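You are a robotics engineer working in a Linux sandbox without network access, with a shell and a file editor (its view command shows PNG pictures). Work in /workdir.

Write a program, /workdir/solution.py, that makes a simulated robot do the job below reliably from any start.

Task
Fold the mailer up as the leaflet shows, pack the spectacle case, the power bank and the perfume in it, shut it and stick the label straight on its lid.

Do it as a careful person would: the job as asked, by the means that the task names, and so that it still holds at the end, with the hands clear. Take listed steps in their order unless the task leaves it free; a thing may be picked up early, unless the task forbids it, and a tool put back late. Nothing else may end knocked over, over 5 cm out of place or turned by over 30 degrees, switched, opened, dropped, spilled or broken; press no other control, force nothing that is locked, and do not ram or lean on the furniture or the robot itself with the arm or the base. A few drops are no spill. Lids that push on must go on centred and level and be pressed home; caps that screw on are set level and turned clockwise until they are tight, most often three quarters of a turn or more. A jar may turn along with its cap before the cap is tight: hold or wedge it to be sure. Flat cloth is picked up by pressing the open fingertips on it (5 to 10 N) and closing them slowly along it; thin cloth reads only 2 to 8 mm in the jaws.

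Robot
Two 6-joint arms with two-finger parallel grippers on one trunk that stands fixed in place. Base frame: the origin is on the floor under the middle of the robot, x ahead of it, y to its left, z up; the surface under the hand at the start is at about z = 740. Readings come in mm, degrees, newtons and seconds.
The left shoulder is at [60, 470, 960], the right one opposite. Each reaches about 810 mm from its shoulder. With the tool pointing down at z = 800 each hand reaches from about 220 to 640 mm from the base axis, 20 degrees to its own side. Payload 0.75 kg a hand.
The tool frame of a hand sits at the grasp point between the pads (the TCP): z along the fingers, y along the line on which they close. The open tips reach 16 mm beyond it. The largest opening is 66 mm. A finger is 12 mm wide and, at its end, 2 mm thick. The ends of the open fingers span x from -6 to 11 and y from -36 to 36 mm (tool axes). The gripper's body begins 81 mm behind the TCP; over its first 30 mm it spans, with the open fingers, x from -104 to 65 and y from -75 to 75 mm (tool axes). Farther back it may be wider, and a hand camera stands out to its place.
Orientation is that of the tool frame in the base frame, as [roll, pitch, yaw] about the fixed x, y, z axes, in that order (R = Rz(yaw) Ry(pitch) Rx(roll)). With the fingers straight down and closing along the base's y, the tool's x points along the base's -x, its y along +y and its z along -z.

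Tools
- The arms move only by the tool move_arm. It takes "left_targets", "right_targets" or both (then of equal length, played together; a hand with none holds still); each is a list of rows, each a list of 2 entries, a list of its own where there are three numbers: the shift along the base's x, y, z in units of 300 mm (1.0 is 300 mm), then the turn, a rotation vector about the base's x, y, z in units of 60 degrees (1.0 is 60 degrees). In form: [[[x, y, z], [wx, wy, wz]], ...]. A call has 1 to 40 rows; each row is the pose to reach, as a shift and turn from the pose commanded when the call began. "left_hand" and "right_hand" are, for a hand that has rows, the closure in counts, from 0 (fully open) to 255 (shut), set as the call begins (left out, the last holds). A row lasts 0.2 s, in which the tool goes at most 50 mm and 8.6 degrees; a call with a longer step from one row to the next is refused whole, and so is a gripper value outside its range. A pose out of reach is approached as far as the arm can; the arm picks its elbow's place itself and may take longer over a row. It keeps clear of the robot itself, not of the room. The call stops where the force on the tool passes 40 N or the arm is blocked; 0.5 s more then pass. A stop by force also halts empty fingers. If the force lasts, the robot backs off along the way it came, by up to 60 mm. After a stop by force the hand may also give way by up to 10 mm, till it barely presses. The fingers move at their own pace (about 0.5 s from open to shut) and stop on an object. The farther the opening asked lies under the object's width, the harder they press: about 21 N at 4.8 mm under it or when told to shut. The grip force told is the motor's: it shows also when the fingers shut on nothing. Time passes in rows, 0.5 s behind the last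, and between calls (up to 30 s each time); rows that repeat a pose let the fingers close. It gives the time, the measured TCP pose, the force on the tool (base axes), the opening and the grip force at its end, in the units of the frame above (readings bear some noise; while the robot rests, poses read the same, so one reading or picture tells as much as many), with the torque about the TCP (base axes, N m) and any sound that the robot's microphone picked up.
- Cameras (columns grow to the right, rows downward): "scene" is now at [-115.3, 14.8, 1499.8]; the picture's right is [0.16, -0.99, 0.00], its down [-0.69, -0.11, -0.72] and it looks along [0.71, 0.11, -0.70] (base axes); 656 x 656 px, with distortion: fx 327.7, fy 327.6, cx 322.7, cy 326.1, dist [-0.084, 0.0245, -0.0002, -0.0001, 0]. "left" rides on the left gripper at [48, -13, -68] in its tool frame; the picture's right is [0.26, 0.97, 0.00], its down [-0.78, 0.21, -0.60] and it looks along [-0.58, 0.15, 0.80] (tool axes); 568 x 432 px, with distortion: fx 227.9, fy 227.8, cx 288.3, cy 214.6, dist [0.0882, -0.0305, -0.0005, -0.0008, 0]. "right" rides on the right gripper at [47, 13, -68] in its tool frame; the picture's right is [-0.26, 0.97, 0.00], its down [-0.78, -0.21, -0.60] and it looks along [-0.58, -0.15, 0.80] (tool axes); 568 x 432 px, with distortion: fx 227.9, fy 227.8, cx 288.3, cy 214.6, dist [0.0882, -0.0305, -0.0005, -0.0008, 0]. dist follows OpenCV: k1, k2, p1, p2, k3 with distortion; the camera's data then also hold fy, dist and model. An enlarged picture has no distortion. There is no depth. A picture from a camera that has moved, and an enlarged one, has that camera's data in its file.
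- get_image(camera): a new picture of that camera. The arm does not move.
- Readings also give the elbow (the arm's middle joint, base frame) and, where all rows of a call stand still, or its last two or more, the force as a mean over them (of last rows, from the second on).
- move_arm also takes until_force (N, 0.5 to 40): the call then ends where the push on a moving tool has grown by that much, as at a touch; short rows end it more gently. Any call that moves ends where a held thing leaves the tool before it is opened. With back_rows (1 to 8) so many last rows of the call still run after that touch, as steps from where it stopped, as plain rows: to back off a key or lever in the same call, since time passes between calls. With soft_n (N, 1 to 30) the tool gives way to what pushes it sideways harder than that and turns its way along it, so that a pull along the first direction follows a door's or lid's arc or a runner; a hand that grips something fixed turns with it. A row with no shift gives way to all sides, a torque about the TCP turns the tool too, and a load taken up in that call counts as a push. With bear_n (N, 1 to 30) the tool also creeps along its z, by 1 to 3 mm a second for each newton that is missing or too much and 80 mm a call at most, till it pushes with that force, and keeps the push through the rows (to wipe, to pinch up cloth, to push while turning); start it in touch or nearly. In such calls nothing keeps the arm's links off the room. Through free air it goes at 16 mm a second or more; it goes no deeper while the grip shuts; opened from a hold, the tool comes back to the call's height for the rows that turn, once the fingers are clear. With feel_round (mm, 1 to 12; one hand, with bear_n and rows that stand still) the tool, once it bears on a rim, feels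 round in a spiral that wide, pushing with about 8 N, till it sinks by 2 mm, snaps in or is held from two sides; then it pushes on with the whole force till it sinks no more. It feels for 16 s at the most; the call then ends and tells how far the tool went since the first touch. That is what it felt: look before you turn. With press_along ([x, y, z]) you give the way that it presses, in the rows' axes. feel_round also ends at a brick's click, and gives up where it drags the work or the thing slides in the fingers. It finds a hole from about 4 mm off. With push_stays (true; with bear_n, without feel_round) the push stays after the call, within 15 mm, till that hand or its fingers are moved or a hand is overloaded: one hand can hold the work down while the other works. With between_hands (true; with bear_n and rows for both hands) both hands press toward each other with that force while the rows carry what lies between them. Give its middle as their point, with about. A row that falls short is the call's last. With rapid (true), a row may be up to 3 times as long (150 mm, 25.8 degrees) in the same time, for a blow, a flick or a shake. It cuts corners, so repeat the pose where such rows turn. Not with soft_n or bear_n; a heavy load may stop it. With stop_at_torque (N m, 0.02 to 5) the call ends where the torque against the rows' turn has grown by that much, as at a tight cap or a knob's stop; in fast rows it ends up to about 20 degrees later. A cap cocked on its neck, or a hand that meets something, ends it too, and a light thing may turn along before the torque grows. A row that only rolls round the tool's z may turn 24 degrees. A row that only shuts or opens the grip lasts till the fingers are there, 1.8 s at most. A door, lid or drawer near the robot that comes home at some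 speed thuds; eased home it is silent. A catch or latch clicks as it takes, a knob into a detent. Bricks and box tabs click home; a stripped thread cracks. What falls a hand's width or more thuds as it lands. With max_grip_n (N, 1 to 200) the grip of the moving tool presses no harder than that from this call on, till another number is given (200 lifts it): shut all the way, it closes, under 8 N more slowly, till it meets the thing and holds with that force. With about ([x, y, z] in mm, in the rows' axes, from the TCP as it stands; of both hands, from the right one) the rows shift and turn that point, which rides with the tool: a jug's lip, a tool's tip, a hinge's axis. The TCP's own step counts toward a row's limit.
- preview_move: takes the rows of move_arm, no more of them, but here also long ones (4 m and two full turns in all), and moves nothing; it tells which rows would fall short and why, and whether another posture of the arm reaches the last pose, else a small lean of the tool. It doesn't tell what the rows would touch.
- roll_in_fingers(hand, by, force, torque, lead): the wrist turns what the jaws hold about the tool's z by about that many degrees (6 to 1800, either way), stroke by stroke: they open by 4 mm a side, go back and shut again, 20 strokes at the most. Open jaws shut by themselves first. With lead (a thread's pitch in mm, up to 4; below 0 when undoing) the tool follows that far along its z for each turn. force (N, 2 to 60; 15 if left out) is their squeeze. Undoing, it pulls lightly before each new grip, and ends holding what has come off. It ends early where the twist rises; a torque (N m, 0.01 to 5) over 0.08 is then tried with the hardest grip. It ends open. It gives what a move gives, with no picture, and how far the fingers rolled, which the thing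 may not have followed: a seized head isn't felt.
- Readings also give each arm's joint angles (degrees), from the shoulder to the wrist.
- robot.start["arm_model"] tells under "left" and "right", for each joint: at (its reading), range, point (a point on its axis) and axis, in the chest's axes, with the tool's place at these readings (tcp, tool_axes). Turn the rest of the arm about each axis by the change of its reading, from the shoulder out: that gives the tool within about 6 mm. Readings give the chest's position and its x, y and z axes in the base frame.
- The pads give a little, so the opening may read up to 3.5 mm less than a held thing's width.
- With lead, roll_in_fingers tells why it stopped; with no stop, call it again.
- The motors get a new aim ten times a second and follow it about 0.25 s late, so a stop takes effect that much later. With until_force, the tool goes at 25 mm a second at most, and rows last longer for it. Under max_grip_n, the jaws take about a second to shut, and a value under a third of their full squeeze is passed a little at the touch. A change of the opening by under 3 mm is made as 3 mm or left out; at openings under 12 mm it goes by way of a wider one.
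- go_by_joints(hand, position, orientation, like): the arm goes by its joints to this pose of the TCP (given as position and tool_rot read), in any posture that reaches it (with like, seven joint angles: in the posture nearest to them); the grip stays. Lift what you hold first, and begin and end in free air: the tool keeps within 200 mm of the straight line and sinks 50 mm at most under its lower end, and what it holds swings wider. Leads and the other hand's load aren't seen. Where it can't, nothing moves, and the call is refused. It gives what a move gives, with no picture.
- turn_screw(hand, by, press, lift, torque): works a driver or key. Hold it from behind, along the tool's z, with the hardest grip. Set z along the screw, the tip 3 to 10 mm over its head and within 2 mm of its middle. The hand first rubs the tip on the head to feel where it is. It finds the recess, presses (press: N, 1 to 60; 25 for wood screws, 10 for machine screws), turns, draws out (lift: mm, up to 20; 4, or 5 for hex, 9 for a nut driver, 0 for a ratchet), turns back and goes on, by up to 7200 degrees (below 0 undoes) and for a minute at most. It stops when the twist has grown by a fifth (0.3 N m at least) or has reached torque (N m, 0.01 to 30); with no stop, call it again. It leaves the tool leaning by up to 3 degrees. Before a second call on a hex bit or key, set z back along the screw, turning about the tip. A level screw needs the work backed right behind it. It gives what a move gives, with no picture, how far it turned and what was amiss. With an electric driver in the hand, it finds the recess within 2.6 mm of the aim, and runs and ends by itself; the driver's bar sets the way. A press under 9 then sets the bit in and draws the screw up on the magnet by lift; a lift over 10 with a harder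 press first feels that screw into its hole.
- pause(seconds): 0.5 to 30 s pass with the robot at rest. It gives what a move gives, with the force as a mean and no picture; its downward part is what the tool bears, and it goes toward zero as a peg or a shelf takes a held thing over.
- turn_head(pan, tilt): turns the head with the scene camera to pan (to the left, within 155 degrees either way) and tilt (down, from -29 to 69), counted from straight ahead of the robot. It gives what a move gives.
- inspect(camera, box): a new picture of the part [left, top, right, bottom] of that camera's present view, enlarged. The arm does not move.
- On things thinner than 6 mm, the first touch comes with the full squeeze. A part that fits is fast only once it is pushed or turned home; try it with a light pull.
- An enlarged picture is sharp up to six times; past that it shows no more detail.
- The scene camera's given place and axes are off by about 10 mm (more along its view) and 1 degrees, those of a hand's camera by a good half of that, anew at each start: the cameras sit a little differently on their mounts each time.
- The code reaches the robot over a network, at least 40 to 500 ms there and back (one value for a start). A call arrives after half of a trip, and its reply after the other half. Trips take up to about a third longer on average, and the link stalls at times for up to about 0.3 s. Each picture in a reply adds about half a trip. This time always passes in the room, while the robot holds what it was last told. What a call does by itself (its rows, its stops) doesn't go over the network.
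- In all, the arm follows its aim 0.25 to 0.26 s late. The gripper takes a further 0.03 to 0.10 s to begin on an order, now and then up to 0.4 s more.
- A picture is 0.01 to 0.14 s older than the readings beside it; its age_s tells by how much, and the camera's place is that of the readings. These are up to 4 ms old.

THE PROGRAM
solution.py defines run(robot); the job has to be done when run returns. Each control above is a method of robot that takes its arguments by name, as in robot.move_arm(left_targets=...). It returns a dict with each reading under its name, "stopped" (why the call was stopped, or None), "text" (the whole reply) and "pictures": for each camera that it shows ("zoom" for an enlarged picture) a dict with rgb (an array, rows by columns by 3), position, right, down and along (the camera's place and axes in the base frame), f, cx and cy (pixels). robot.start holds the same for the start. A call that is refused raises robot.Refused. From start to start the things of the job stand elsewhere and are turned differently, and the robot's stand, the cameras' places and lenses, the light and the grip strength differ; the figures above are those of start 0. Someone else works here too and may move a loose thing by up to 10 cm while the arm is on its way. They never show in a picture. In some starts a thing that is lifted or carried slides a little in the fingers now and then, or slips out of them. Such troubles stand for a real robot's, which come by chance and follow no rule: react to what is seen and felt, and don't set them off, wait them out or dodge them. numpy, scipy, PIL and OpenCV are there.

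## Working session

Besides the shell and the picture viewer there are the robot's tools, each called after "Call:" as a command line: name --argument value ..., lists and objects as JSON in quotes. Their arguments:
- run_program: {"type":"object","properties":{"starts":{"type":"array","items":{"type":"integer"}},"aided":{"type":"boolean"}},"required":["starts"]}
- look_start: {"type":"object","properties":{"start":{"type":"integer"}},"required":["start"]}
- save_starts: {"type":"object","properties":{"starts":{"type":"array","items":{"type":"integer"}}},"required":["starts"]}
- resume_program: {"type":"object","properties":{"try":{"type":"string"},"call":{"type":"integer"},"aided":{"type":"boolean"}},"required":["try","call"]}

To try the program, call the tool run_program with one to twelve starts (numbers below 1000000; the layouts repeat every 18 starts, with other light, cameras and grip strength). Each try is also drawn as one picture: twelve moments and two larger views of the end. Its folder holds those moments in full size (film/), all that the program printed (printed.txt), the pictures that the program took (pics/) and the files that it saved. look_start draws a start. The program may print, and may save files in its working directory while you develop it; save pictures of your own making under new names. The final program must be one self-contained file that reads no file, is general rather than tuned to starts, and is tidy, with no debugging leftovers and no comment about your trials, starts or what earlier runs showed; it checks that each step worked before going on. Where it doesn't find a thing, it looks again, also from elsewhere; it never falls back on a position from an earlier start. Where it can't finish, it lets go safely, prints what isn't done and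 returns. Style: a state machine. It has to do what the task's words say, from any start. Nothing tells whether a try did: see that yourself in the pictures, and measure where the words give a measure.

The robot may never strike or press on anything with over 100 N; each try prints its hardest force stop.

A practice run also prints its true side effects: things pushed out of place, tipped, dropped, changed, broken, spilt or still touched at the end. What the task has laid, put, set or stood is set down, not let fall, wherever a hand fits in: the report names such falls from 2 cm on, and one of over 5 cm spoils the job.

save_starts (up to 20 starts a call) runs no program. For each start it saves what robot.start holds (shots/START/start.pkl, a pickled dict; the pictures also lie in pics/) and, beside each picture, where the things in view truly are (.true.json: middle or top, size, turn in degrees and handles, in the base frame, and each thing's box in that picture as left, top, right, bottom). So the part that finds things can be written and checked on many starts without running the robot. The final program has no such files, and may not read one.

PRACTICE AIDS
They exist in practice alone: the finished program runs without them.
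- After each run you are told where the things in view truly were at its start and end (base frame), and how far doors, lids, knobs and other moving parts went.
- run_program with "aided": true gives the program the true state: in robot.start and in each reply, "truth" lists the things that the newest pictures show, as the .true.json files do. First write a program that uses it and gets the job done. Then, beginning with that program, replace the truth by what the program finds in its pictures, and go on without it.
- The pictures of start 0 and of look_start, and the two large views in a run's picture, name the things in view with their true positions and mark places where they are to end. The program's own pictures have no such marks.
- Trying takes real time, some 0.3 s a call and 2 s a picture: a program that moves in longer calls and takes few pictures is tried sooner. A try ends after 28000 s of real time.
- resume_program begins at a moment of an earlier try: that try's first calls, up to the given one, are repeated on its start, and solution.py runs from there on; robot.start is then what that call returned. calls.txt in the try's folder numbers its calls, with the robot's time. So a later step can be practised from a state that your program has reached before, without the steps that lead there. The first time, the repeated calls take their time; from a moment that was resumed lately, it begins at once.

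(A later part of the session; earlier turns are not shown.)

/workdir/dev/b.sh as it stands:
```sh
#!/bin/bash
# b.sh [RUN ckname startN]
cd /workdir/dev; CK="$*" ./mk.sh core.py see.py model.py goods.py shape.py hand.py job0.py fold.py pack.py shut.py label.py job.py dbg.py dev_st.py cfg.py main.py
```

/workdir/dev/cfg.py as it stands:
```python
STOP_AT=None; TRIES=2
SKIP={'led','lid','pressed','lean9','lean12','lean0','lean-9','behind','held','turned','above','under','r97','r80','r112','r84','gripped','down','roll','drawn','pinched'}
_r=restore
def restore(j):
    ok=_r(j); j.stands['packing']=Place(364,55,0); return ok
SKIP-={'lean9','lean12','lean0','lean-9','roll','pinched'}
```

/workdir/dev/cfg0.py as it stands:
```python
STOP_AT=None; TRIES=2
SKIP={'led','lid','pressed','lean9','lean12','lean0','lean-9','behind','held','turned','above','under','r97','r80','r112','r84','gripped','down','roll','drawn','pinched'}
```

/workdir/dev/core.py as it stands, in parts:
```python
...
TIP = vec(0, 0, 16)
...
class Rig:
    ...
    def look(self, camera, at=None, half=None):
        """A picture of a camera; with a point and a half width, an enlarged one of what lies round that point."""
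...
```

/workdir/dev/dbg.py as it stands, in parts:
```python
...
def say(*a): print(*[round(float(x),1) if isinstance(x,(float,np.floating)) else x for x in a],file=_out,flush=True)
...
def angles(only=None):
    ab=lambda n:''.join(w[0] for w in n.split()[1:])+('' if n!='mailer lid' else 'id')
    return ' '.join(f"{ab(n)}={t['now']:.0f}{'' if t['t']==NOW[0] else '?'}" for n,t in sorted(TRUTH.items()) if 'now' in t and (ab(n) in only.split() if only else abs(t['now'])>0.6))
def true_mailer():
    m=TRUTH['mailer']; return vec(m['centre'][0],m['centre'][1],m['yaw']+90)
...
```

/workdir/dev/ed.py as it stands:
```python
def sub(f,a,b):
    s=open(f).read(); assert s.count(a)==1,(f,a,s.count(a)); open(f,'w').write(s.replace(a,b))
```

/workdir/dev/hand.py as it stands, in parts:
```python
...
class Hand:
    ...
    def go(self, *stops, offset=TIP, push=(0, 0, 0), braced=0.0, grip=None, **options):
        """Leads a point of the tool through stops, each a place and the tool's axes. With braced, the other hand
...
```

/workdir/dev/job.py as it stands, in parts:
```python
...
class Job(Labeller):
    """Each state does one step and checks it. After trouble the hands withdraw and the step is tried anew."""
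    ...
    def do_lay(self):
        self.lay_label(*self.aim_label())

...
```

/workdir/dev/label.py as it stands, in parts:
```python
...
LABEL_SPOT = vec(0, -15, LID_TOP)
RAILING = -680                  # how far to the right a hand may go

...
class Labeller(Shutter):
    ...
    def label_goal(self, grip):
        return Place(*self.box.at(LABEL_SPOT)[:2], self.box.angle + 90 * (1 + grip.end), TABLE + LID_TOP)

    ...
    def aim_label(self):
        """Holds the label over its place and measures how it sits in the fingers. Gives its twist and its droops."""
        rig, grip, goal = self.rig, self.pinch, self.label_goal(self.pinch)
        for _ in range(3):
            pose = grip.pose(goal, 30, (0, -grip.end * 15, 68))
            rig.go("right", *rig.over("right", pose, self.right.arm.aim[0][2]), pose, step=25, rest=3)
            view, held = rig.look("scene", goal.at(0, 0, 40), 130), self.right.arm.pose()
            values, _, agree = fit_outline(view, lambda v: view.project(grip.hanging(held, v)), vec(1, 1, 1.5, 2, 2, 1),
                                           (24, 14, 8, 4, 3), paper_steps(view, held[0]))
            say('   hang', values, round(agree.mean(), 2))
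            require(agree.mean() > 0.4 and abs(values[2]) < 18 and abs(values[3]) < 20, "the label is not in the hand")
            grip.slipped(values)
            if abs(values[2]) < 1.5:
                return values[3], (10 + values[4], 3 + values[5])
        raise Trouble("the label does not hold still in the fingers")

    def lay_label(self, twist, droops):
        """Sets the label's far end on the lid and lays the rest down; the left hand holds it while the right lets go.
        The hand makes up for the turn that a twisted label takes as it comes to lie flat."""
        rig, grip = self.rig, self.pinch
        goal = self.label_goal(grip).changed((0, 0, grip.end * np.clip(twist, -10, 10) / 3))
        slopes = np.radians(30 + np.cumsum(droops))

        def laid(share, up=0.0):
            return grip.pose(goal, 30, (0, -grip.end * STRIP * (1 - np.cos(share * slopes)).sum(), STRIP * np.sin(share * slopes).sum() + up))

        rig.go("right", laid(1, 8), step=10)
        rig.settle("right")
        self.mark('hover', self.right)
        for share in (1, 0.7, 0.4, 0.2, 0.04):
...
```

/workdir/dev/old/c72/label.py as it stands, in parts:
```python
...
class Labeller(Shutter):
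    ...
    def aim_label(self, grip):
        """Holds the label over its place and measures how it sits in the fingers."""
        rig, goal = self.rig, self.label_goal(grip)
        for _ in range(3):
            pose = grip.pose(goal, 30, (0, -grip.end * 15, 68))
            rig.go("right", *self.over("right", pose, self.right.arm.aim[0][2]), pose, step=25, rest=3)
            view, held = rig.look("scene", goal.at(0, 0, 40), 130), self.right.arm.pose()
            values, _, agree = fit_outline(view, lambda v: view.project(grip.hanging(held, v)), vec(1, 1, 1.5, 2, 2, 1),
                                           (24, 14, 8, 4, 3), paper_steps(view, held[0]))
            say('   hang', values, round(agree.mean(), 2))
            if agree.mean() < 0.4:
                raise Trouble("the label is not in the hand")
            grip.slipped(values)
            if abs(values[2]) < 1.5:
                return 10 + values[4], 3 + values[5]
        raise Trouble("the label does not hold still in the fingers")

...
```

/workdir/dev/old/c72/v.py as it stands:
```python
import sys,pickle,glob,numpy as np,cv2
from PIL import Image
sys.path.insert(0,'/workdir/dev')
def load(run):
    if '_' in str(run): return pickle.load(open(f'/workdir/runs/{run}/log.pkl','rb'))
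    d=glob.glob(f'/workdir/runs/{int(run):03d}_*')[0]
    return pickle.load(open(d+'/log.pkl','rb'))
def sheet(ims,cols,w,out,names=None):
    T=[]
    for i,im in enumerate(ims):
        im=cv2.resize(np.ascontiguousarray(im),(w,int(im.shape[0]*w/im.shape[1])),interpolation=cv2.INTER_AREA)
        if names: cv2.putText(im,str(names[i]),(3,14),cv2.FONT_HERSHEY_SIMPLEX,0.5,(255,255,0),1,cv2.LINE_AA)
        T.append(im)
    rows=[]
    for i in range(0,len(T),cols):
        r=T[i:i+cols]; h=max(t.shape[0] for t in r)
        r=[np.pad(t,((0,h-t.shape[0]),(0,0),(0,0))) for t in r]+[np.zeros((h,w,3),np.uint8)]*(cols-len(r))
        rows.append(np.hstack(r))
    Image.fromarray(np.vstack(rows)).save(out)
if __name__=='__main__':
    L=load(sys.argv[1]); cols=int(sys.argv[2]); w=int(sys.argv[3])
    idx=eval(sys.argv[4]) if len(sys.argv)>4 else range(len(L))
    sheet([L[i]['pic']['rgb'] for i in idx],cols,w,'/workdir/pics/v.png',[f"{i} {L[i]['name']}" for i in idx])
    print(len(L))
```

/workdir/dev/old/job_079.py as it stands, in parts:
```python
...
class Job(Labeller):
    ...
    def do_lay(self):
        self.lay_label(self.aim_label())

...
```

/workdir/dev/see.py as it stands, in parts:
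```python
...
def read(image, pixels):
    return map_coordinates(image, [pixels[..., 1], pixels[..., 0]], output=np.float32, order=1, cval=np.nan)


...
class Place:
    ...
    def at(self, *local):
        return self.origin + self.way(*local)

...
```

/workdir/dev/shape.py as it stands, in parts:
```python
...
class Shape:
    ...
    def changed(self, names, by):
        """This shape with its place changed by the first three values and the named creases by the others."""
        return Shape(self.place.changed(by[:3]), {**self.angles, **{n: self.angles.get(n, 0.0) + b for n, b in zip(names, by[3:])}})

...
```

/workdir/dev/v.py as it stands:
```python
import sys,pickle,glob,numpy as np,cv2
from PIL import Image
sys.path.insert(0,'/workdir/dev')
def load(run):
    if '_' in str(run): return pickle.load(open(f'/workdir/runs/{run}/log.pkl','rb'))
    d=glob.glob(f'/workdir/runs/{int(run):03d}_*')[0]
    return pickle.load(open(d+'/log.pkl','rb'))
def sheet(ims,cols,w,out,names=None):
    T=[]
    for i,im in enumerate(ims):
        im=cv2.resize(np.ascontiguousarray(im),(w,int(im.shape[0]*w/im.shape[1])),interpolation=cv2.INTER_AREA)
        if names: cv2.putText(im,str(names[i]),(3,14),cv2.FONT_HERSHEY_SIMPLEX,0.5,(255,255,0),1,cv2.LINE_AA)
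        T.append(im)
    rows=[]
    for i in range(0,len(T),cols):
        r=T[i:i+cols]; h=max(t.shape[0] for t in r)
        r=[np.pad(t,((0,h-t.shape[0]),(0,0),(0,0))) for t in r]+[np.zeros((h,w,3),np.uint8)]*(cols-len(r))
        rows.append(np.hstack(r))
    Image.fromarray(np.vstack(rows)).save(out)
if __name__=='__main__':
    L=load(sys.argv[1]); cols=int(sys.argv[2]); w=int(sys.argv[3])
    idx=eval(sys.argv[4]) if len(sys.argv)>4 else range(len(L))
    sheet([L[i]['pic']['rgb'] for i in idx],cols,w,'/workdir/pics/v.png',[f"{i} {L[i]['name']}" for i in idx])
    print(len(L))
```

```bash
cd /workdir/dev && cat > e42.py <<'E'
import re,glob,numpy as np
for d in sorted(glob.glob('../runs/0[789]*')):
    try: t=open(d+'/out.txt').read()
    except: continue
    if 'hover' not in t: continue
    plan=re.findall(r'plan (\S+) (\S+) \[[^]]*\] \[([^]]*)\]',t); hang=re.findall(r'hang \[([^]]*)\]',t); at=re.findall(r'label at \[[^]]*\] (\S+)',t)
    rows=re.findall(r'^ +(hover|lay1|lay0.7|lay0.4|lay0.2|lay0.04|open|pressed) tip \[([^]]*)\].*lab \[([^]]*)\] (\S+) (\S+)',t,re.M)
    if not rows: continue
    x0=float(rows[0][1].split()[0])
    print(d[8:],plan[-1][:2] if plan else '',plan[-1][2].split()[2] if plan else '','tw',hang[-1].split()[3] if hang else '','yaw',' '.join(r[3][:-2] for r in rows),'dx',' '.join(f"{float(r[1].split()[0])-x0:.1f}" for r in rows[:6]),'labx',' '.join(r[2].split()[0][:-1] for r in rows[:6]),'at',at)
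E
python3 e42.py
```

```text
076_start2 ('-1', '15') -1. tw 6.2 yaw -87 -87 -88 -88 -88 -88 -88 -88 dx 0.0 0.1 1.2 1.1 0.4 0.9 labx 384 384 385 385 384 384 at ['2.9']
076_start9 ('-1', '15') -1. tw 23.6 yaw -97 -96 -96 -95 -94 -94 -94 -94 -74 dx 0.0 -1.2 -0.9 -1.8 -1.5 -1.2 labx 371 370 370 368 368 368 at ['-2.6']
077_start6 ('-1', '15') 1. tw 6.7 yaw -89 -89 -91 -91 -90 -90 -90 -90 -90 dx 0.0 -1.4 -1.0 -1.1 -0.7 -1.3 labx 379 377 378 378 378 378 at ['1.9', '1.8']
078_start1 ('-1', '15') -1. tw 7. yaw -87 -87 -88 -88 -88 -88 -87 -87 dx 0.0 0.1 0.0 -0.9 -0.2 -0.9 labx 385 385 385 384 385 384 at ['3.1']
078_start14 ('-1', '15') 1. tw 10.1 yaw -86 -87 -88 -88 -88 -88 -88 -88 dx 0.0 0.8 -0.3 -0.2 -0.5 -0.8 labx 378 379 378 379 378 378 at ['0.8']
078_start15 ('-1', '15') -1. tw 5.9 yaw -89 -89 -91 -91 -90 -91 -90 -90 dx 0.0 0.6 -0.4 -1.7 -1.4 -1.3 labx 384 385 384 383 383 383 at ['2.8']
079_start12 ('-1', '15') -1. tw 6.1 yaw -89 -90 -90 -90 -90 -90 -90 -90 dx 0.0 0.5 0.6 0.5 0.1 0.4 labx 380 381 381 381 380 381 at ['2.5']
079_start13 ('-1', '22') -1. tw 7.1 yaw -88 -90 -90 -90 -90 -90 -89 -89 dx 0.0 1.8 2.2 3.1 1.6 1.8 labx 378 380 381 381 380 380 at ['1.6']
079_start4 ('-1', '15') 1. tw 6.3 yaw -87 -87 -89 -88 -88 -88 -88 -88 dx 0.0 -1.0 -1.8 -2.0 -1.8 -2.1 labx 386 385 385 385 384 384 at ['1.6']
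079_start9 ('-1', '15') -1. tw 6.8 yaw -87 -88 -89 -89 -89 -89 -88 -88 dx 0.0 0.2 1.1 0.4 -0.3 0.1 labx 374 375 376 375 375 375 at ['3.5']
081_start0 ('-1', '15') -1. tw 6.1 yaw -89 -90 -91 -90 -91 -91 -90 -90 dx 0.0 0.9 0.2 -0.1 -0.7 -0.2 labx 388 389 389 388 387 388 at ['0.8']
081_start10 ('-1', '15') -1. tw 6. yaw -90 -90 -91 -91 -91 -91 -90 -90 dx 0.0 1.7 -1.3 -0.9 -1.5 -1.5 labx 369 370 368 368 367 367 at ['0.9']
081_start11 ('-1', '30') -1. tw 6.1 yaw -89 -90 -91 -91 -91 -91 -91 -91 dx 0.0 0.4 -1.5 -1.3 -1.9 -2.3 labx 386 386 385 385 384 384 at ['-0.5']
081_start17 ('-1', '15') 1. tw 6.7 yaw -93 -93 -94 -94 -94 -93 -93 -93 dx 0.0 -0.4 -1.7 -3.1 -3.4 -3.6 labx 391 391 391 389 389 388 at ['0.2']
081_start7 ('1', '50') 1. tw 0.1 yaw 90 90 90 90 90 90 91 91 dx 0.0 0.1 -0.6 -0.4 -0.9 -0.9 labx 390 390 390 390 389 389 at ['2.4']
081_start8 ('-1', '15') -1. tw 6.8 yaw -91 -92 -93 -93 -93 -93 -92 -92 dx 0.0 1.1 -4.1 -3.7 -3.3 -3.6 labx 382 383 379 380 380 379 at ['-0.2']
082_start19 ('-1', '15') -1. tw 6.9 yaw -90 -90 -91 -91 -91 -91 -90 -90 dx 0.0 0.5 0.7 0.4 -0.2 -0.8 labx 382 382 384 384 383 382 at ['0.4']
082_start20 ('-1', '15') -1. tw 7. yaw -80 -81 -82 -82 -82 -82 -81 -81 dx 0.0 0.3 0.6 0.8 1.3 0.7 labx 359 359 360 360 359 359 at ['0.1']
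082_start3 ('-1', '15') -1. tw 6. yaw -89 -90 -91 -91 -91 -91 -90 -90 dx 0.0 -0.5 -2.3 -3.1 -3.6 -3.7 labx 384 384 383 382 381 381 at ['0.3']
082_start32 ('-1', '15') 1. tw 5.9 yaw -89 -89 -91 -91 -90 -90 -89 -89 dx 0.0 1.4 -0.3 -1.7 -0.8 -1.4 labx 373 375 374 372 373 372 at ['0.8']
082_start33 ('-1', '15') -1. tw 6.4 yaw -90 -91 -92 -92 -91 -92 -90 -90 dx 0.0 1.3 -1.8 -1.8 -1.9 -2.7 labx 388 390 387 387 387 386 at ['0.8']
092_start40 ('-1', '15') 1. tw 6.4 yaw -89 -89 -91 -91 -91 -90 -89 -89 dx 0.0 -0.1 0.3 -0.3 -0.8 -1.2 labx 395 395 396 395 395 394 at ['0.6']
092_start41 ('-1', '15') -1. tw 6.4 yaw -91 -91 -93 -93 -92 -92 -92 -92 dx 0.0 -0.3 -0.9 -1.5 -0.6 -0.4 labx 387 386 387 386 387 387 at ['-0.4']
092_start42 ('-1', '15') -1. tw 6.3 yaw -91 -91 -92 -92 -92 -92 -91 -91 dx 0.0 0.5 -0.8 -2.4 -1.9 -2.2 labx 388 388 388 386 386 386 at ['0.1']
092_start45 ('-1', '15') -1. tw 6.1 yaw -89 -90 -91 -90 -90 -90 -90 -90 dx 0.0 1.2 0.0 -0.7 -0.4 -0.5 labx 386 388 387 386 386 386 at ['0.4']
092_start46 ('-1', '15') -1. tw 5.3 yaw -89 -90 -90 -90 -90 -90 -89 -89 dx 0.0 1.4 -0.7 -0.6 -1.1 -1.7 labx 369 371 369 369 368 368 at ['1.1']
092_start52 ('-1', '15') -1. tw 6.3 yaw -88 -89 -90 -89 -90 -90 -89 -89 dx 0.0 1.6 2.0 2.2 0.7 0.8 labx 387 389 390 389 388 388 at ['-0.7']
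095_start49 ('-1', '15') -1. tw 6.1 yaw -89 -90 -90 -90 -90 -90 -90 -90 dx 0.0 0.7 0.3 -0.7 0.1 1.1 labx 390 392 392 391 392 392 at ['1.0']
096_start43 ('1', '50') 1. tw 7.7 yaw 91 91 93 93 94 94 93 93 dx 0.0 0.8 -1.0 -0.5 -0.5 -0.1 labx 370 371 367 367 367 367 at ['4.9']
097_start53 ('-1', '15') 1. tw 6.5 yaw -90 -90 -92 -92 -91 -91 -91 -91 dx 0.0 -0.3 -2.7 -2.0 -2.4 -2.7 labx 365 365 364 364 364 363 at ['0.1']
```

```bash
cd /workdir/dev && python3 - <<'E'
from ed import sub
sub('label.py','''    def lay_label(self, twist, droops):
        """Sets the label's far end on the lid and lays the rest down; the left hand holds it while the right lets go.
        The hand makes up for the turn that a twisted label takes as it comes to lie flat."""
        rig, grip = self.rig, self.pinch
        goal = self.label_goal(grip).changed((0, 0, grip.end * np.clip(twist, -10, 10) / 3))
''','''    def lay_label(self, droops):
        """Sets the label's far end on the lid and lays the rest down; the left hand holds it while the right lets go."""
        rig, grip = self.rig, self.pinch
        goal = self.label_goal(grip).changed((0, 0, -LAYING_TURN))
''')
sub('label.py','''Gives its twist and its droops."""''','''Gives the droops of its free thirds."""''')
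sub('label.py','return values[3], (10 + values[4], 3 + values[5])','return 10 + values[4], 3 + values[5]')
sub('label.py','''RAILING = -680 ''','''LAYING_TURN = 2.4               # degrees by which a label that lies flat is turned from how it looked while it hung
RAILING = -680 ''')
sub('job.py','self.lay_label(*self.aim_label())','self.lay_label(self.aim_label())')
E
cp cfg0.py cfg.py; cat >> cfg.py <<'E'
STOP_AT='raise the right flap'
_m=Job.mark
def _m3(j,tag,h,off=TIP,**k):
    _m(j,tag,h,off,**k)
    if tag=='drawn':
        j.rig.look('right',name='R drawn'); j.rig.look('scene',j.box.at(0,0,40),130,name='S drawn'); say('      ',len(LOG)-2,angles(),true_mailer())
Job.mark=_m3
E
./b.sh 092_start53:12
```

```text
resume 092_start53 call 298
```

Call:
resume_program --try "092_start53" --call 298 --aided true

```text
start 53: the program ran to its end; ended at 513 s after 36 calls; force stops 0; side effects: none; picture: runs/098_start53/film.png
truly, at the start (base frame, mm): mailer middle [318.0, -25.0, 741.0], turned -108.0 degrees; spectacle case middle [269.0, 387.0, 753.0], turned 93.0 degrees; mailer inside top [322.0, -26.0, 743.0], turned -108.0 degrees; power bank middle [475.0, 304.0, 750.0], turned -125.0 degrees; perfume middle [415.0, 458.0, 753.0], turned -27.0 degrees; label middle [471.0, -312.0, 815.0], turned -54.0 degrees; mailer front wall middle [233.0, 3.0, 741.0], turned to 0.0 degrees (shut 90.0, open 0.0); mailer right outer wall middle [278.0, -148.0, 741.0], turned to -0.0 degrees (shut 90.0, open 0.0); mailer right front ear middle [196.0, -112.0, 741.0], turned to -0.0 degrees (shut 90.0, open 0.0); mailer back wall middle [405.0, -54.0, 741.0], turned to -0.0 degrees (shut 90.0, open 0.0); mailer right wall top middle [267.0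, -182.0, 741.0], turned to 0.0 degrees (shut 90.0, open 0.0); mailer right back ear middle [365.0, -168.0, 741.0], turned to 0.0 degrees (shut 90.0, open 0.0); mailer left outer wall middle [359.0, 98.0, 741.0], turned to -0.0 degrees (shut 90.0, open 0.0); mailer left front ear middle [272.0, 118.0, 741.0], turned to -0.0 degrees (shut 90.0, open 0.0); mailer right inner wall middle [256.0, -214.0, 741.0], turned to 0.0 degrees (shut 90.0, open 0.0); mailer left back ear middle [441.0, 62.0, 741.0], turned to 0.0 degrees (shut 90.0, open 0.0)
truly, at the end (base frame, mm): mailer middle [399.0, -48.0, 741.0], turned -113.0 degrees; spectacle case middle [269.0, 387.0, 753.0], turned 93.0 degrees; mailer inside top [403.0, -50.0, 743.0], turned -113.0 degrees; power bank middle [475.0, 304.0, 750.0], turned -125.0 degrees; perfume middle [415.0, 458.0, 753.0], turned -27.0 degrees; label middle [471.0, -312.0, 815.0], turned -54.0 degrees; mailer left wall top middle [436.0, 40.0, 805.0], turned to 80.8 degrees (shut 90.0, open 0.0); mailer left front ear middle [405.0, 52.0, 772.0], turned to 89.5 degrees (shut 90.0, open 0.0); mailer right lid wing middle [421.0, -177.0, 862.0], turned to 1.3 degrees (shut 90.0, open 0.0); mailer left outer wall middle [437.0, 43.0, 773.0], turned to 89.6 degrees (shut 90.0, open 0.0); mailer left inner wall middle [434.0, 36.0, 775.0], turned to 98.5 degrees (shut 90.0, open 0.0); mailer right front ear middle [332.0, -125.0, 772.0], turned to 85.7 degrees (shut 90.0, open 0.0); mailer left lid wing middle [506.0, 27.0, 862.0], turned to 1.4 degrees (shut 90.0, open 0.0); mailer left back ear middle [467.0, 27.0, 773.0], turned to 89.5 degrees (shut 90.0, open 0.0); mailer right back ear middle [393.0, -153.0, 773.0], turned to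 81.1 degrees (shut 90.0, open 0.0); mailer right wall top middle [336.0, -200.0, 742.0], turned to 0.2 degrees (shut 90.0, open 0.0)
truly, parts that move: mailer front wall turns from 90 (shut) to 0 (open) degrees: 0 at the start, 0 to 89.7 on the way, 89.6 at the end; mailer right outer wall turns from 90 (shut) to 0 (open) degrees: -0 at the start, -0 to 0.4 on the way, 0.3 at the end; mailer right front ear turns from 90 (shut) to 0 (open) degrees: -0 at the start, -0 to 85.8 on the way, 85.7 at the end; mailer back wall turns from 90 (shut) to 0 (open) degrees: -0 at the start, -0 to 92.3 on the way, 87.4 at the end; mailer right wall top turns from 90 (shut) to 0 (open) degrees: 0 at the start, 0 to 0.2 on the way, 0.2 at the end; mailer right back ear turns from 90 (shut) to 0 (open) degrees: 0 at the start, 0 to 88.3 on the way, 81.1 at the end; mailer left outer wall turns from 90 (shut) to 0 (open) degrees: -0 at the start, -0 to 90.4 on the way, 89.6 at the end; mailer left front ear turns from 90 (shut) to 0 (open) degrees: -0 at the start, -0 to 90 on the way, 89.5 at the end
```

```bash
cd /workdir/dev && sed 's/[a-z]*=[-0-9]*? //g' ../runs/098_start53/out.txt | cut -c1-190 | head -30; python3 - <<'E'
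from v import *
L=load('098_start53'); idx=[i for i,l in enumerate(L) if 'drawn' in l['name']]
idx=[i for i in idx if L[i]['name'][0]=='R'][:6]
sheet([L[i]['pic']['rgb'] for i in idx],3,560,'/workdir/pics/v.png',[f"{i} {L[i]['name']}" for i in idx])
E
```

```text
## 12 roll the left wall 460.5 bw=46 liw=2 lwt=40 lid=6 rbe=88 rfe=86 rlw=1
   drawn r [22.3 96.6 20.1] F [-0.6 -0.1 20.2] g 2.0
   lid back 0 l [105.9  -4.7 213.8] F [-9.1  3.4 -0.4] g 0.0 bw=92 fw=90 lid=-21 rbe=86 rfe=86 rlw=1 tf=-3 [394. -42. -20.] t 0
   see 1 [393.6 -37.9 -19.7] [-0.4  4.1  0.5] 0.002 lid=-4/-6? tilt 0
   drawn r [29.9 97.4 30.4] F [0.1 1.  2.1] g 2.0
   r112 l [ -9.3 108.7 101.6] F [-2.8  0.7  1.2] g 65.9
   drawn r [22.7 98.  18.8] F [ 1.7 -0.9 20.8] g 2.0
   eased 2 r [23.7 98.2 21.7] F [-1.   1.1  6.6] g 2.0 lbe=88 lfe=88 liw=1 llw=1 low=67 lwt=41 rbe=87 rfe=86 [394. -46. -22.] t 0
   see 3 [393.7 -41.7 -21.8] [-0.3  4.3  0.3] 0.000 lid=-5/-6? left outer=68/67 back=88/73? tilt 0
   r97 l [-11.6  74.8  96.1] F [-4.3  0.7  1.1] g 65.9
   r84 l [-9.8 61.4 83. ] F [-5.6  3.2  2.6] g 65.9
   r72 4 l [-11.   77.3  71.7] F [ 0.3 -1.2  6.4] g 65.9 lbe=88 lfe=88 liw=10 llw=1 low=75 lwt=95 rbe=88 rfe=86 [394. -45. -22.] t 0
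   r80 l [-10.3  60.3  76.7] F [-0.1  1.  -2.1] g 65.9
   roll l [-10.1  77.   49.7] F [ 0.2 -0.  -0.2] g 49.9
   roll l [-7.4 78.6 39.6] F [-2.9  1.8  3.6] g 43.7
   roll l [-8.2 82.5 28.7] F [-2.7  1.6  2.5] g 30.8
   roll l [-6.8 85.7 27.7] F [-5.6  2.9  8.7] g 23.4
   squeezed 5 l [-4.2 94.2 30. ] F [ 1.  -0.9  2.4] g 8.2 bw=87 lbe=90 lfe=90 liw=109 low=90 lwt=71 rbe=87 rfe=86 [398. -47. -23.] t 0
   lean9 l [-5.7 96.2 22.8] F [ 4.3 -2.8  0.4] g 10.5
   lean0 l [-6.6 95.6 21.9] F [-4.7  3.1  4.2] g 8.2
   TEXT 328 heard: click, click
   lean-9 l [-8.7 92.7 21.2] F [-7.6  5.9 12.2] g 10.5
END raise the right flap lbe=90 lfe=90 liw=98 llw=1 low=90 lwt=81 rbe=81 rfe=86 rlw=1 tf=-2?
real 92 robot 512.7 calls 334Traceback (most recent call last):
  File "<stdin>", line 4, in <module>
  File "/workdir/dev/v.py", line 19, in sheet
    Image.fromarray(np.vstack(rows)).save(out)
                    ~~~~~~~~~^^^^^^
    return _nx.concatenate(arrs, 0, dtype=dtype, casting=casting)
           ~~~~~~~~~~~~~~~^^^^^^^^^^^^^^^^^^^^^^^^^^^^^^^^^^^^^^^
ValueError: need at least one array to concatenate
```

View /workdir/pics/v.png

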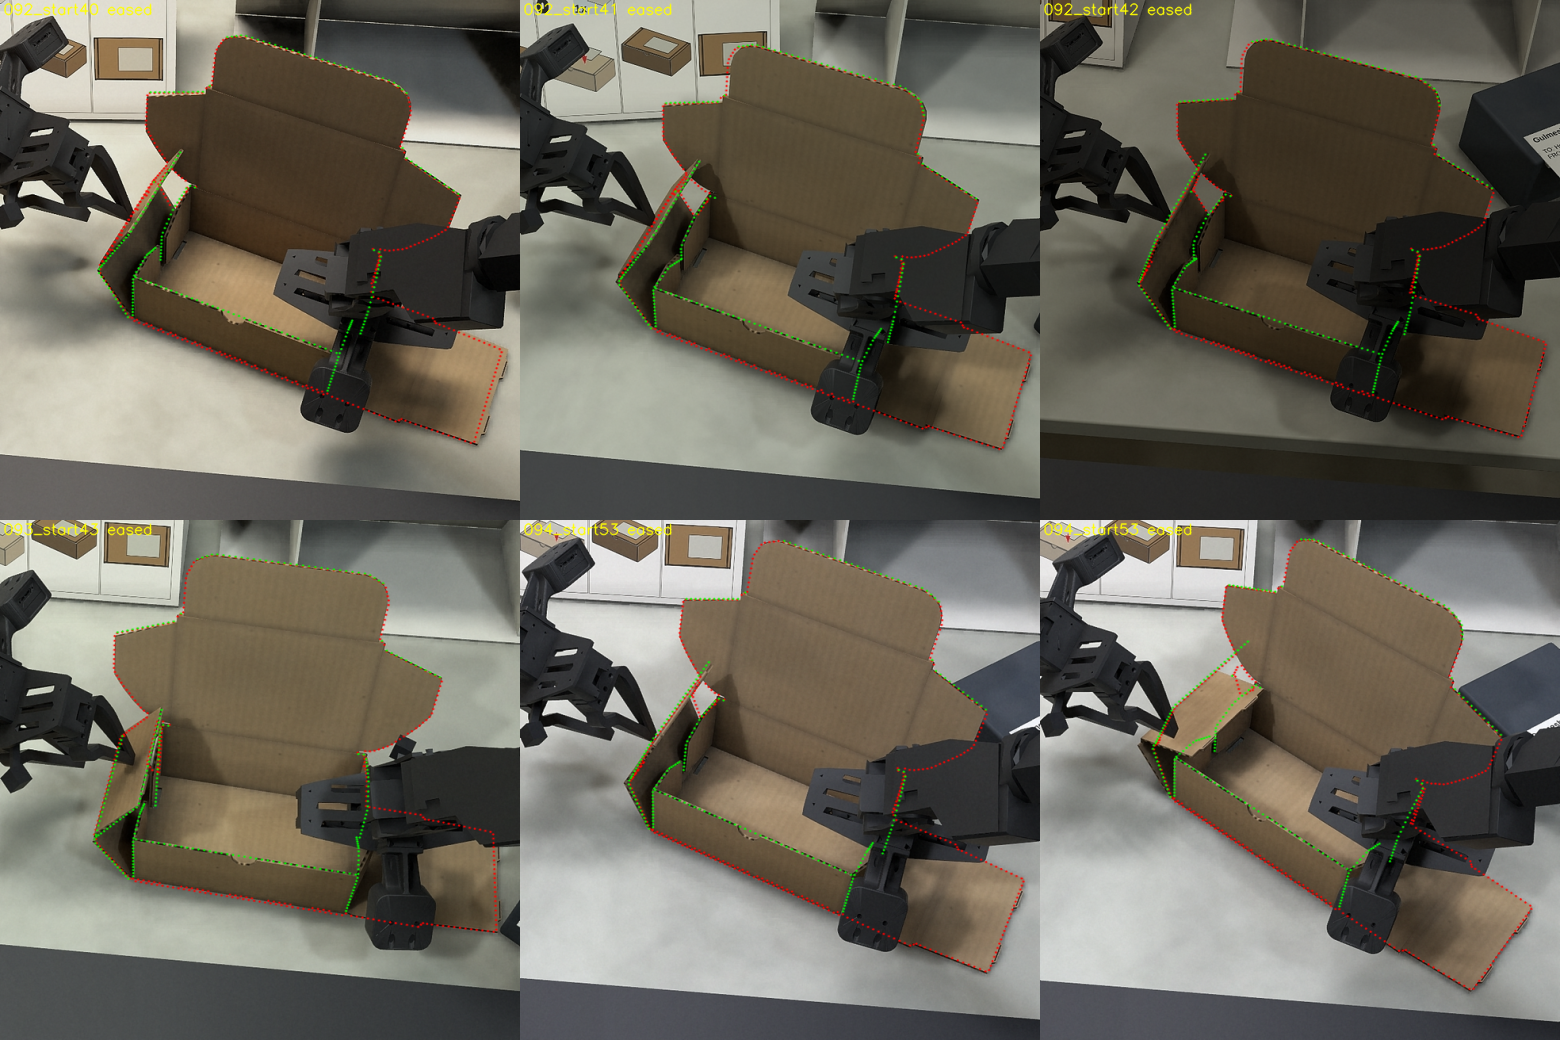

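```bash
cd /workdir/dev && for r in 093_start43 094_start53 096_start43 097_start53 098_start53 092_start40 092_start43; do echo "# $r"; grep "lid back\|lid free\|eased\|trouble" ../runs/$r/out.txt | head -4 | while read l; do echo "$l" | cut -c1-10 | tr '\n' ' '; echo "$l" | grep -o " \(bw\|rbe\|rfe\|fw\)=[-0-9?]*\|\[[-0-9. ]*\] t" | tr -d '\n'; echo; done; done; python3 - <<'E'
from v import *
ims=[];names=[]
for r,i in (('093_start43',0),('093_start43',2),('094_start53',2),('097_start53',0),('097_start53',2),('098_start53',2)):
    l=load(r)[i]; im=l['pic']['rgb']; h,w=im.shape[:2]; ims.append(im[int(h*.33):int(h*.9),int(w*.35):int(w*.95)]); names.append(f"{r} {l['name']}")
sheet(ims,3,520,'/workdir/pics/v.png',names)
E
```

```text
# 093_start43
lid back 0  bw=91 fw=90 rbe=80 rfe=75[399. -17. -23.] t
lid free 1  bw=91 fw=90 rbe=80 rfe=74[399. -17. -23.] t
trouble 2   bw=70 fw=90? rbe=89 rfe=75[360. -26.  -7.] t
lid back 4  bw=71 fw=92 rbe=84 rfe=72[346. -21.  -4.] t
# 094_start53
lid back 0  bw=92 fw=90 rbe=80 rfe=75[405. -41. -26.] t
lid free 1  bw=92 fw=90 rbe=80 rfe=75[405. -41. -26.] t
eased 2 r   bw=73? fw=90? rbe=79 rfe=69[399. -43. -23.] t
trouble 21  bw=73? fw=83 rbe=82 rfe=69[401. -52. -22.] t
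# 096_start43
lid back 0  bw=90 fw=90 rbe=85 rfe=88[390. -19. -18.] t
eased 2 r   bw=72? fw=90? rbe=87 rfe=87[389. -20. -21.] t
# 097_start53
lid back 0  bw=92 fw=90 rbe=83 rfe=82[400. -41. -24.] t
eased 2 r   bw=88 fw=90? rbe=86 rfe=83[380. -47. -18.] t
# 098_start53
lid back 0  bw=92 fw=90 rbe=86 rfe=86[394. -42. -20.] t
eased 2 r   bw=73? fw=90? rbe=87 rfe=86[394. -46. -22.] t
# 092_start40
lid back 5  bw=90 fw=90 rbe=85 rfe=87[395.  -8. -19.] t
lid free 5  bw=92 fw=90 rbe=84 rfe=87[396.  -8. -20.] t
eased 53 r  bw=72? fw=90? rbe=86 rfe=86[397. -13. -20.] t
# 092_start43
lid back 5  bw=90 fw=90 rbe=86 rfe=88[389. -19. -18.] t
lid free 5  bw=92 fw=90 rbe=85 rfe=88?[390. -19. -18.] t
eased 53 r  bw=88 fw=90? rbe=86 rfe=88?[390. -21. -19.] t
trouble 56  bw=87 fw=82 rbe=88 rfe=88?[396. -29. -18.] t
```

View /workdir/pics/v.png

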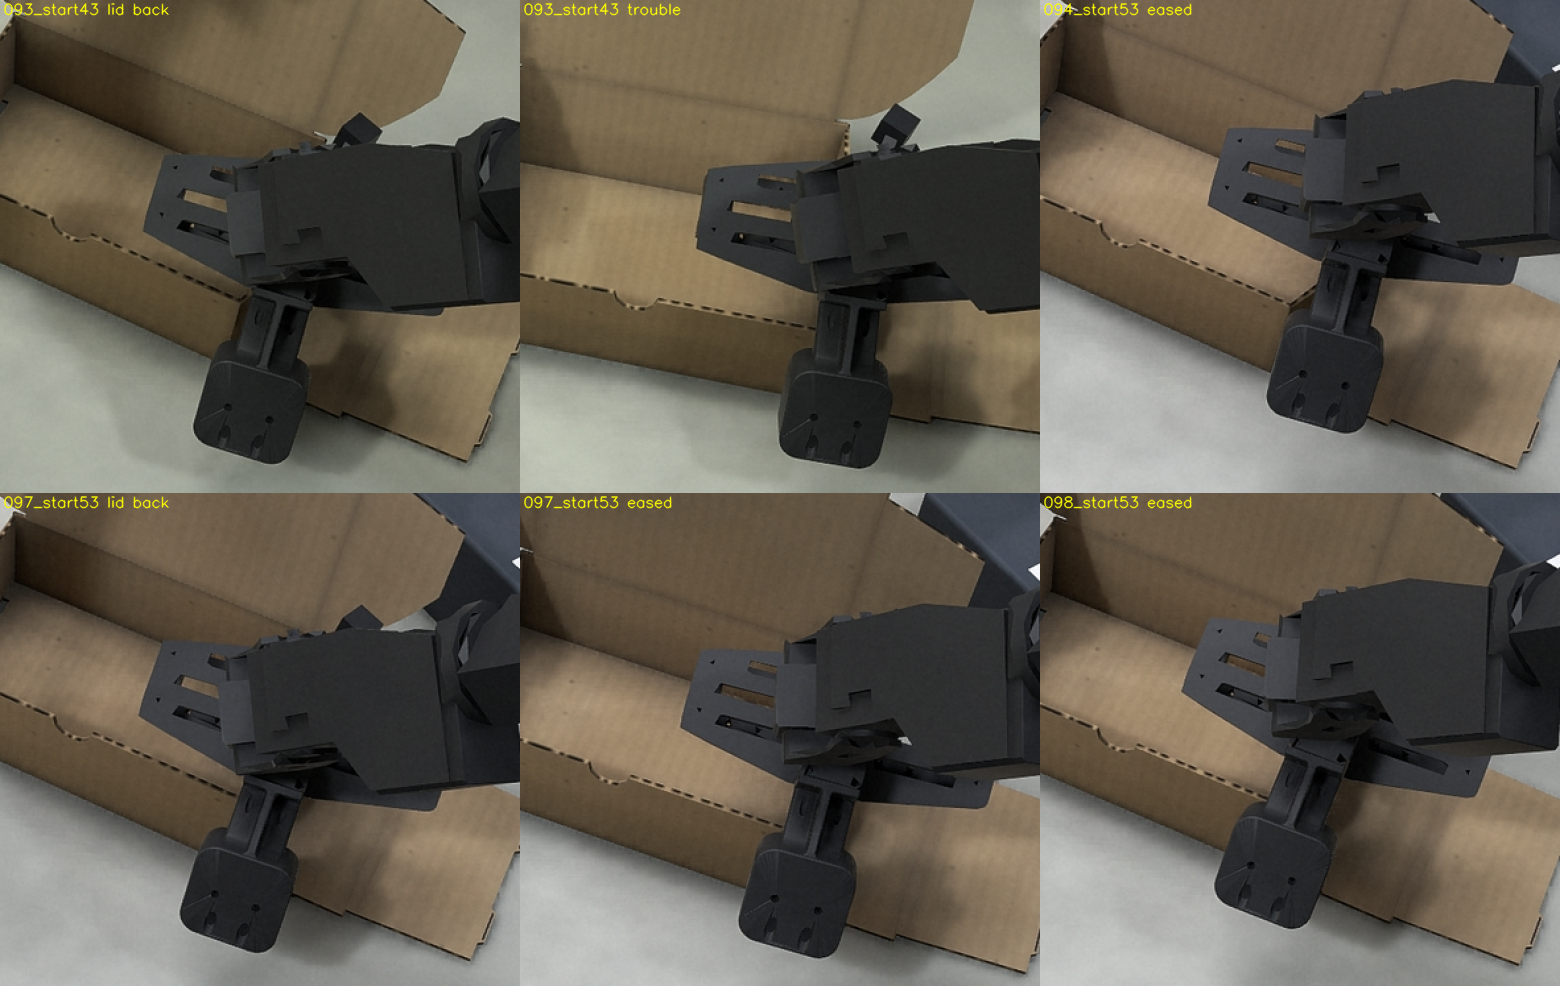

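```bash
cd /workdir/dev; ls old; for f in old/fold_0*.py; do echo $f; done; diff old/job_092.py job.py | head -5; ls ../runs | tail -32 | tr '\n' ' '; grep "^## [0-9]* roll the left" ../runs/08[2-9]*/out.txt | cut -c1-150
```

```text
c72
fold.py
fold_072.py
fold_076.py
fold_079.py
fold_082.py
fold_092.py
goods.py
goods_076.py
hand.py
job0.py
job0_076.py
job_076.py
job_079.py
job_082.py
job_092.py
label.py
pack.py
shut.py
shut_076.py
old/fold_072.py
old/fold_076.py
old/fold_079.py
old/fold_082.py
old/fold_092.py
13c13
<           "packing": ((380, 20, 0), (WALLS,))}
---
>           "packing": ((364, 55, 0), (WALLS,))}
117a118,122
082_start19 082_start20 082_start23 082_start24 082_start3 082_start32 082_start33 083_start16 084_start24 085_start23 086_start16 087_start24 088_start16 089_start24 090_start16 091_start24 092_start40 092_start41 092_start42 092_start43 092_start45 092_start46 092_start48 092_start49 092_start52 092_start53 093_start43 094_start53 095_start49 096_start43 097_start53 098_start53 ../runs/082_start16/out.txt:## 12 roll the left wall 578.0 bw=34 fw=90? lbe=95? lfe=90? liw=21 llw=11? low=89? lwt=36 lid=7 rbe=90 rfe=88
../runs/082_start16/out.txt:## 13 roll the left wall 650.8 bw=91 fw=91 lbe=88 lfe=88? liw=80? llw=9? low=52? lwt=29? lid=-12 rbe=87 rfe=88
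../runs/082_start19/out.txt:## 12 roll the left wall 542.7 bw=34 fw=89 lbe=94? lfe=90? liw=24 llw=6? low=90? lwt=35 lid=7? rbe=88 rfe=88
../runs/082_start20/out.txt:## 13 roll the left wall 574.5 bw=34 fw=90 lbe=95? lfe=89? liw=22 llw=8? low=88? lwt=36 lid=6? rbe=88 rfe=87
../runs/082_start23/out.txt:## 12 roll the left wall 465.8 bw=33 fw=90 lbe=95? lfe=89? liw=19 llw=8? low=88? lwt=39 lid=4? rbe=90 rfe=82
../runs/082_start23/out.txt:## 13 roll the left wall 500.2 bw=68 fw=92 lbe=88 lfe=88? liw=26? llw=8? low=53? lwt=39? lid=4 rbe=91 rfe=78
../runs/082_start24/out.txt:## 12 roll the left wall 550.9 bw=34 fw=90? lbe=95? lfe=90? liw=19 llw=10? low=90? lwt=36 lid=8 rbe=90 rfe=88
../runs/082_start24/out.txt:## 13 roll the left wall 619.1 bw=91 fw=90 lbe=87 lfe=88? liw=75? llw=9? low=52? lwt=35? lid=-10 rbe=88 rfe=88
../runs/082_start3/out.txt:## 12 roll the left wall 431.9 bw=32 fw=90 lbe=95? lfe=90? liw=21 llw=9? low=89? lwt=40 lid=7? rbe=90 rfe=87
../runs/082_start32/out.txt:## 12 roll the left wall 460.7 bw=34 fw=90 lbe=94? lfe=90? liw=25 llw=9? low=89? lwt=36 lid=6? rbe=90 rfe=88
../runs/082_start33/out.txt:## 12 roll the left wall 530.9 bw=33 fw=84 lbe=95? lfe=90? liw=23 llw=8? low=90? lwt=37 lid=6? rbe=89 rfe=88
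../runs/083_start16/out.txt:## 12 roll the left wall 578.0 bw=34 fw=90? lbe=95? lfe=90? liw=21 llw=11? low=89? lwt=36 lid=7 rbe=90 rfe=88
../runs/083_start16/out.txt:## 13 roll the left wall 655.9 bw=91 fw=90 lbe=88 lfe=88? liw=67? llw=6? low=52? lwt=40? lid=-6 rbe=88 rfe=88
../runs/084_start24/out.txt:## 12 roll the left wall 550.9 bw=34 fw=90? lbe=95? lfe=90? liw=19 llw=10? low=90? lwt=36 lid=8 rbe=90 rfe=88
../runs/084_start24/out.txt:## 13 roll the left wall 617.3 bw=91 fw=91 lbe=87 lfe=89? liw=82? llw=9? low=79? lwt=27? lid=-6 rbe=88 rfe=88
../runs/085_start23/out.txt:## 12 roll the left wall 473.4 bw=34 fw=90 lbe=95? lfe=90? liw=18 llw=8? low=89? lwt=38 lid=4? rbe=90 rfe=89
../runs/086_start16/out.txt:## 12 roll the left wall 578.0 bw=34 fw=90? lbe=95? lfe=90? liw=21 llw=11? low=89? lwt=36 lid=7 rbe=90 rfe=88
../runs/086_start16/out.txt:## 13 roll the left wall 676.1 bw=91 fw=91 lbe=88 lfe=88? liw=70? llw=2? low=56? lwt=29? lid=-10 rbe=87 rfe=88
../runs/087_start24/out.txt:## 12 roll the left wall 550.9 bw=34 fw=90? lbe=95? lfe=90? liw=19 llw=10? low=90? lwt=36 lid=8 rbe=90 rfe=88
../runs/087_start24/out.txt:## 13 roll the left wall 641.2 bw=91 fw=90 lbe=88 lfe=89? liw=66? low=77? lwt=44? lid=-11 rbe=89 rfe=88
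../runs/088_start16/out.txt:## 12 roll the left wall 576.7 bw=34 fw=90? lbe=95? lfe=90? liw=19 llw=11? low=90? lwt=37 lid=7 rbe=90 rfe=88
../runs/088_start16/out.txt:## 13 roll the left wall 676.5 bw=80 fw=83 lbe=87 lfe=88? liw=71? low=52? lwt=40? lid=-1 rbe=89 rfe=71
../runs/089_start24/out.txt:## 12 roll the left wall 550.8 bw=34 fw=90? lbe=95? lfe=90? liw=20 llw=10? low=90? lwt=36 lid=8 rbe=90 rfe=88 row=1
```

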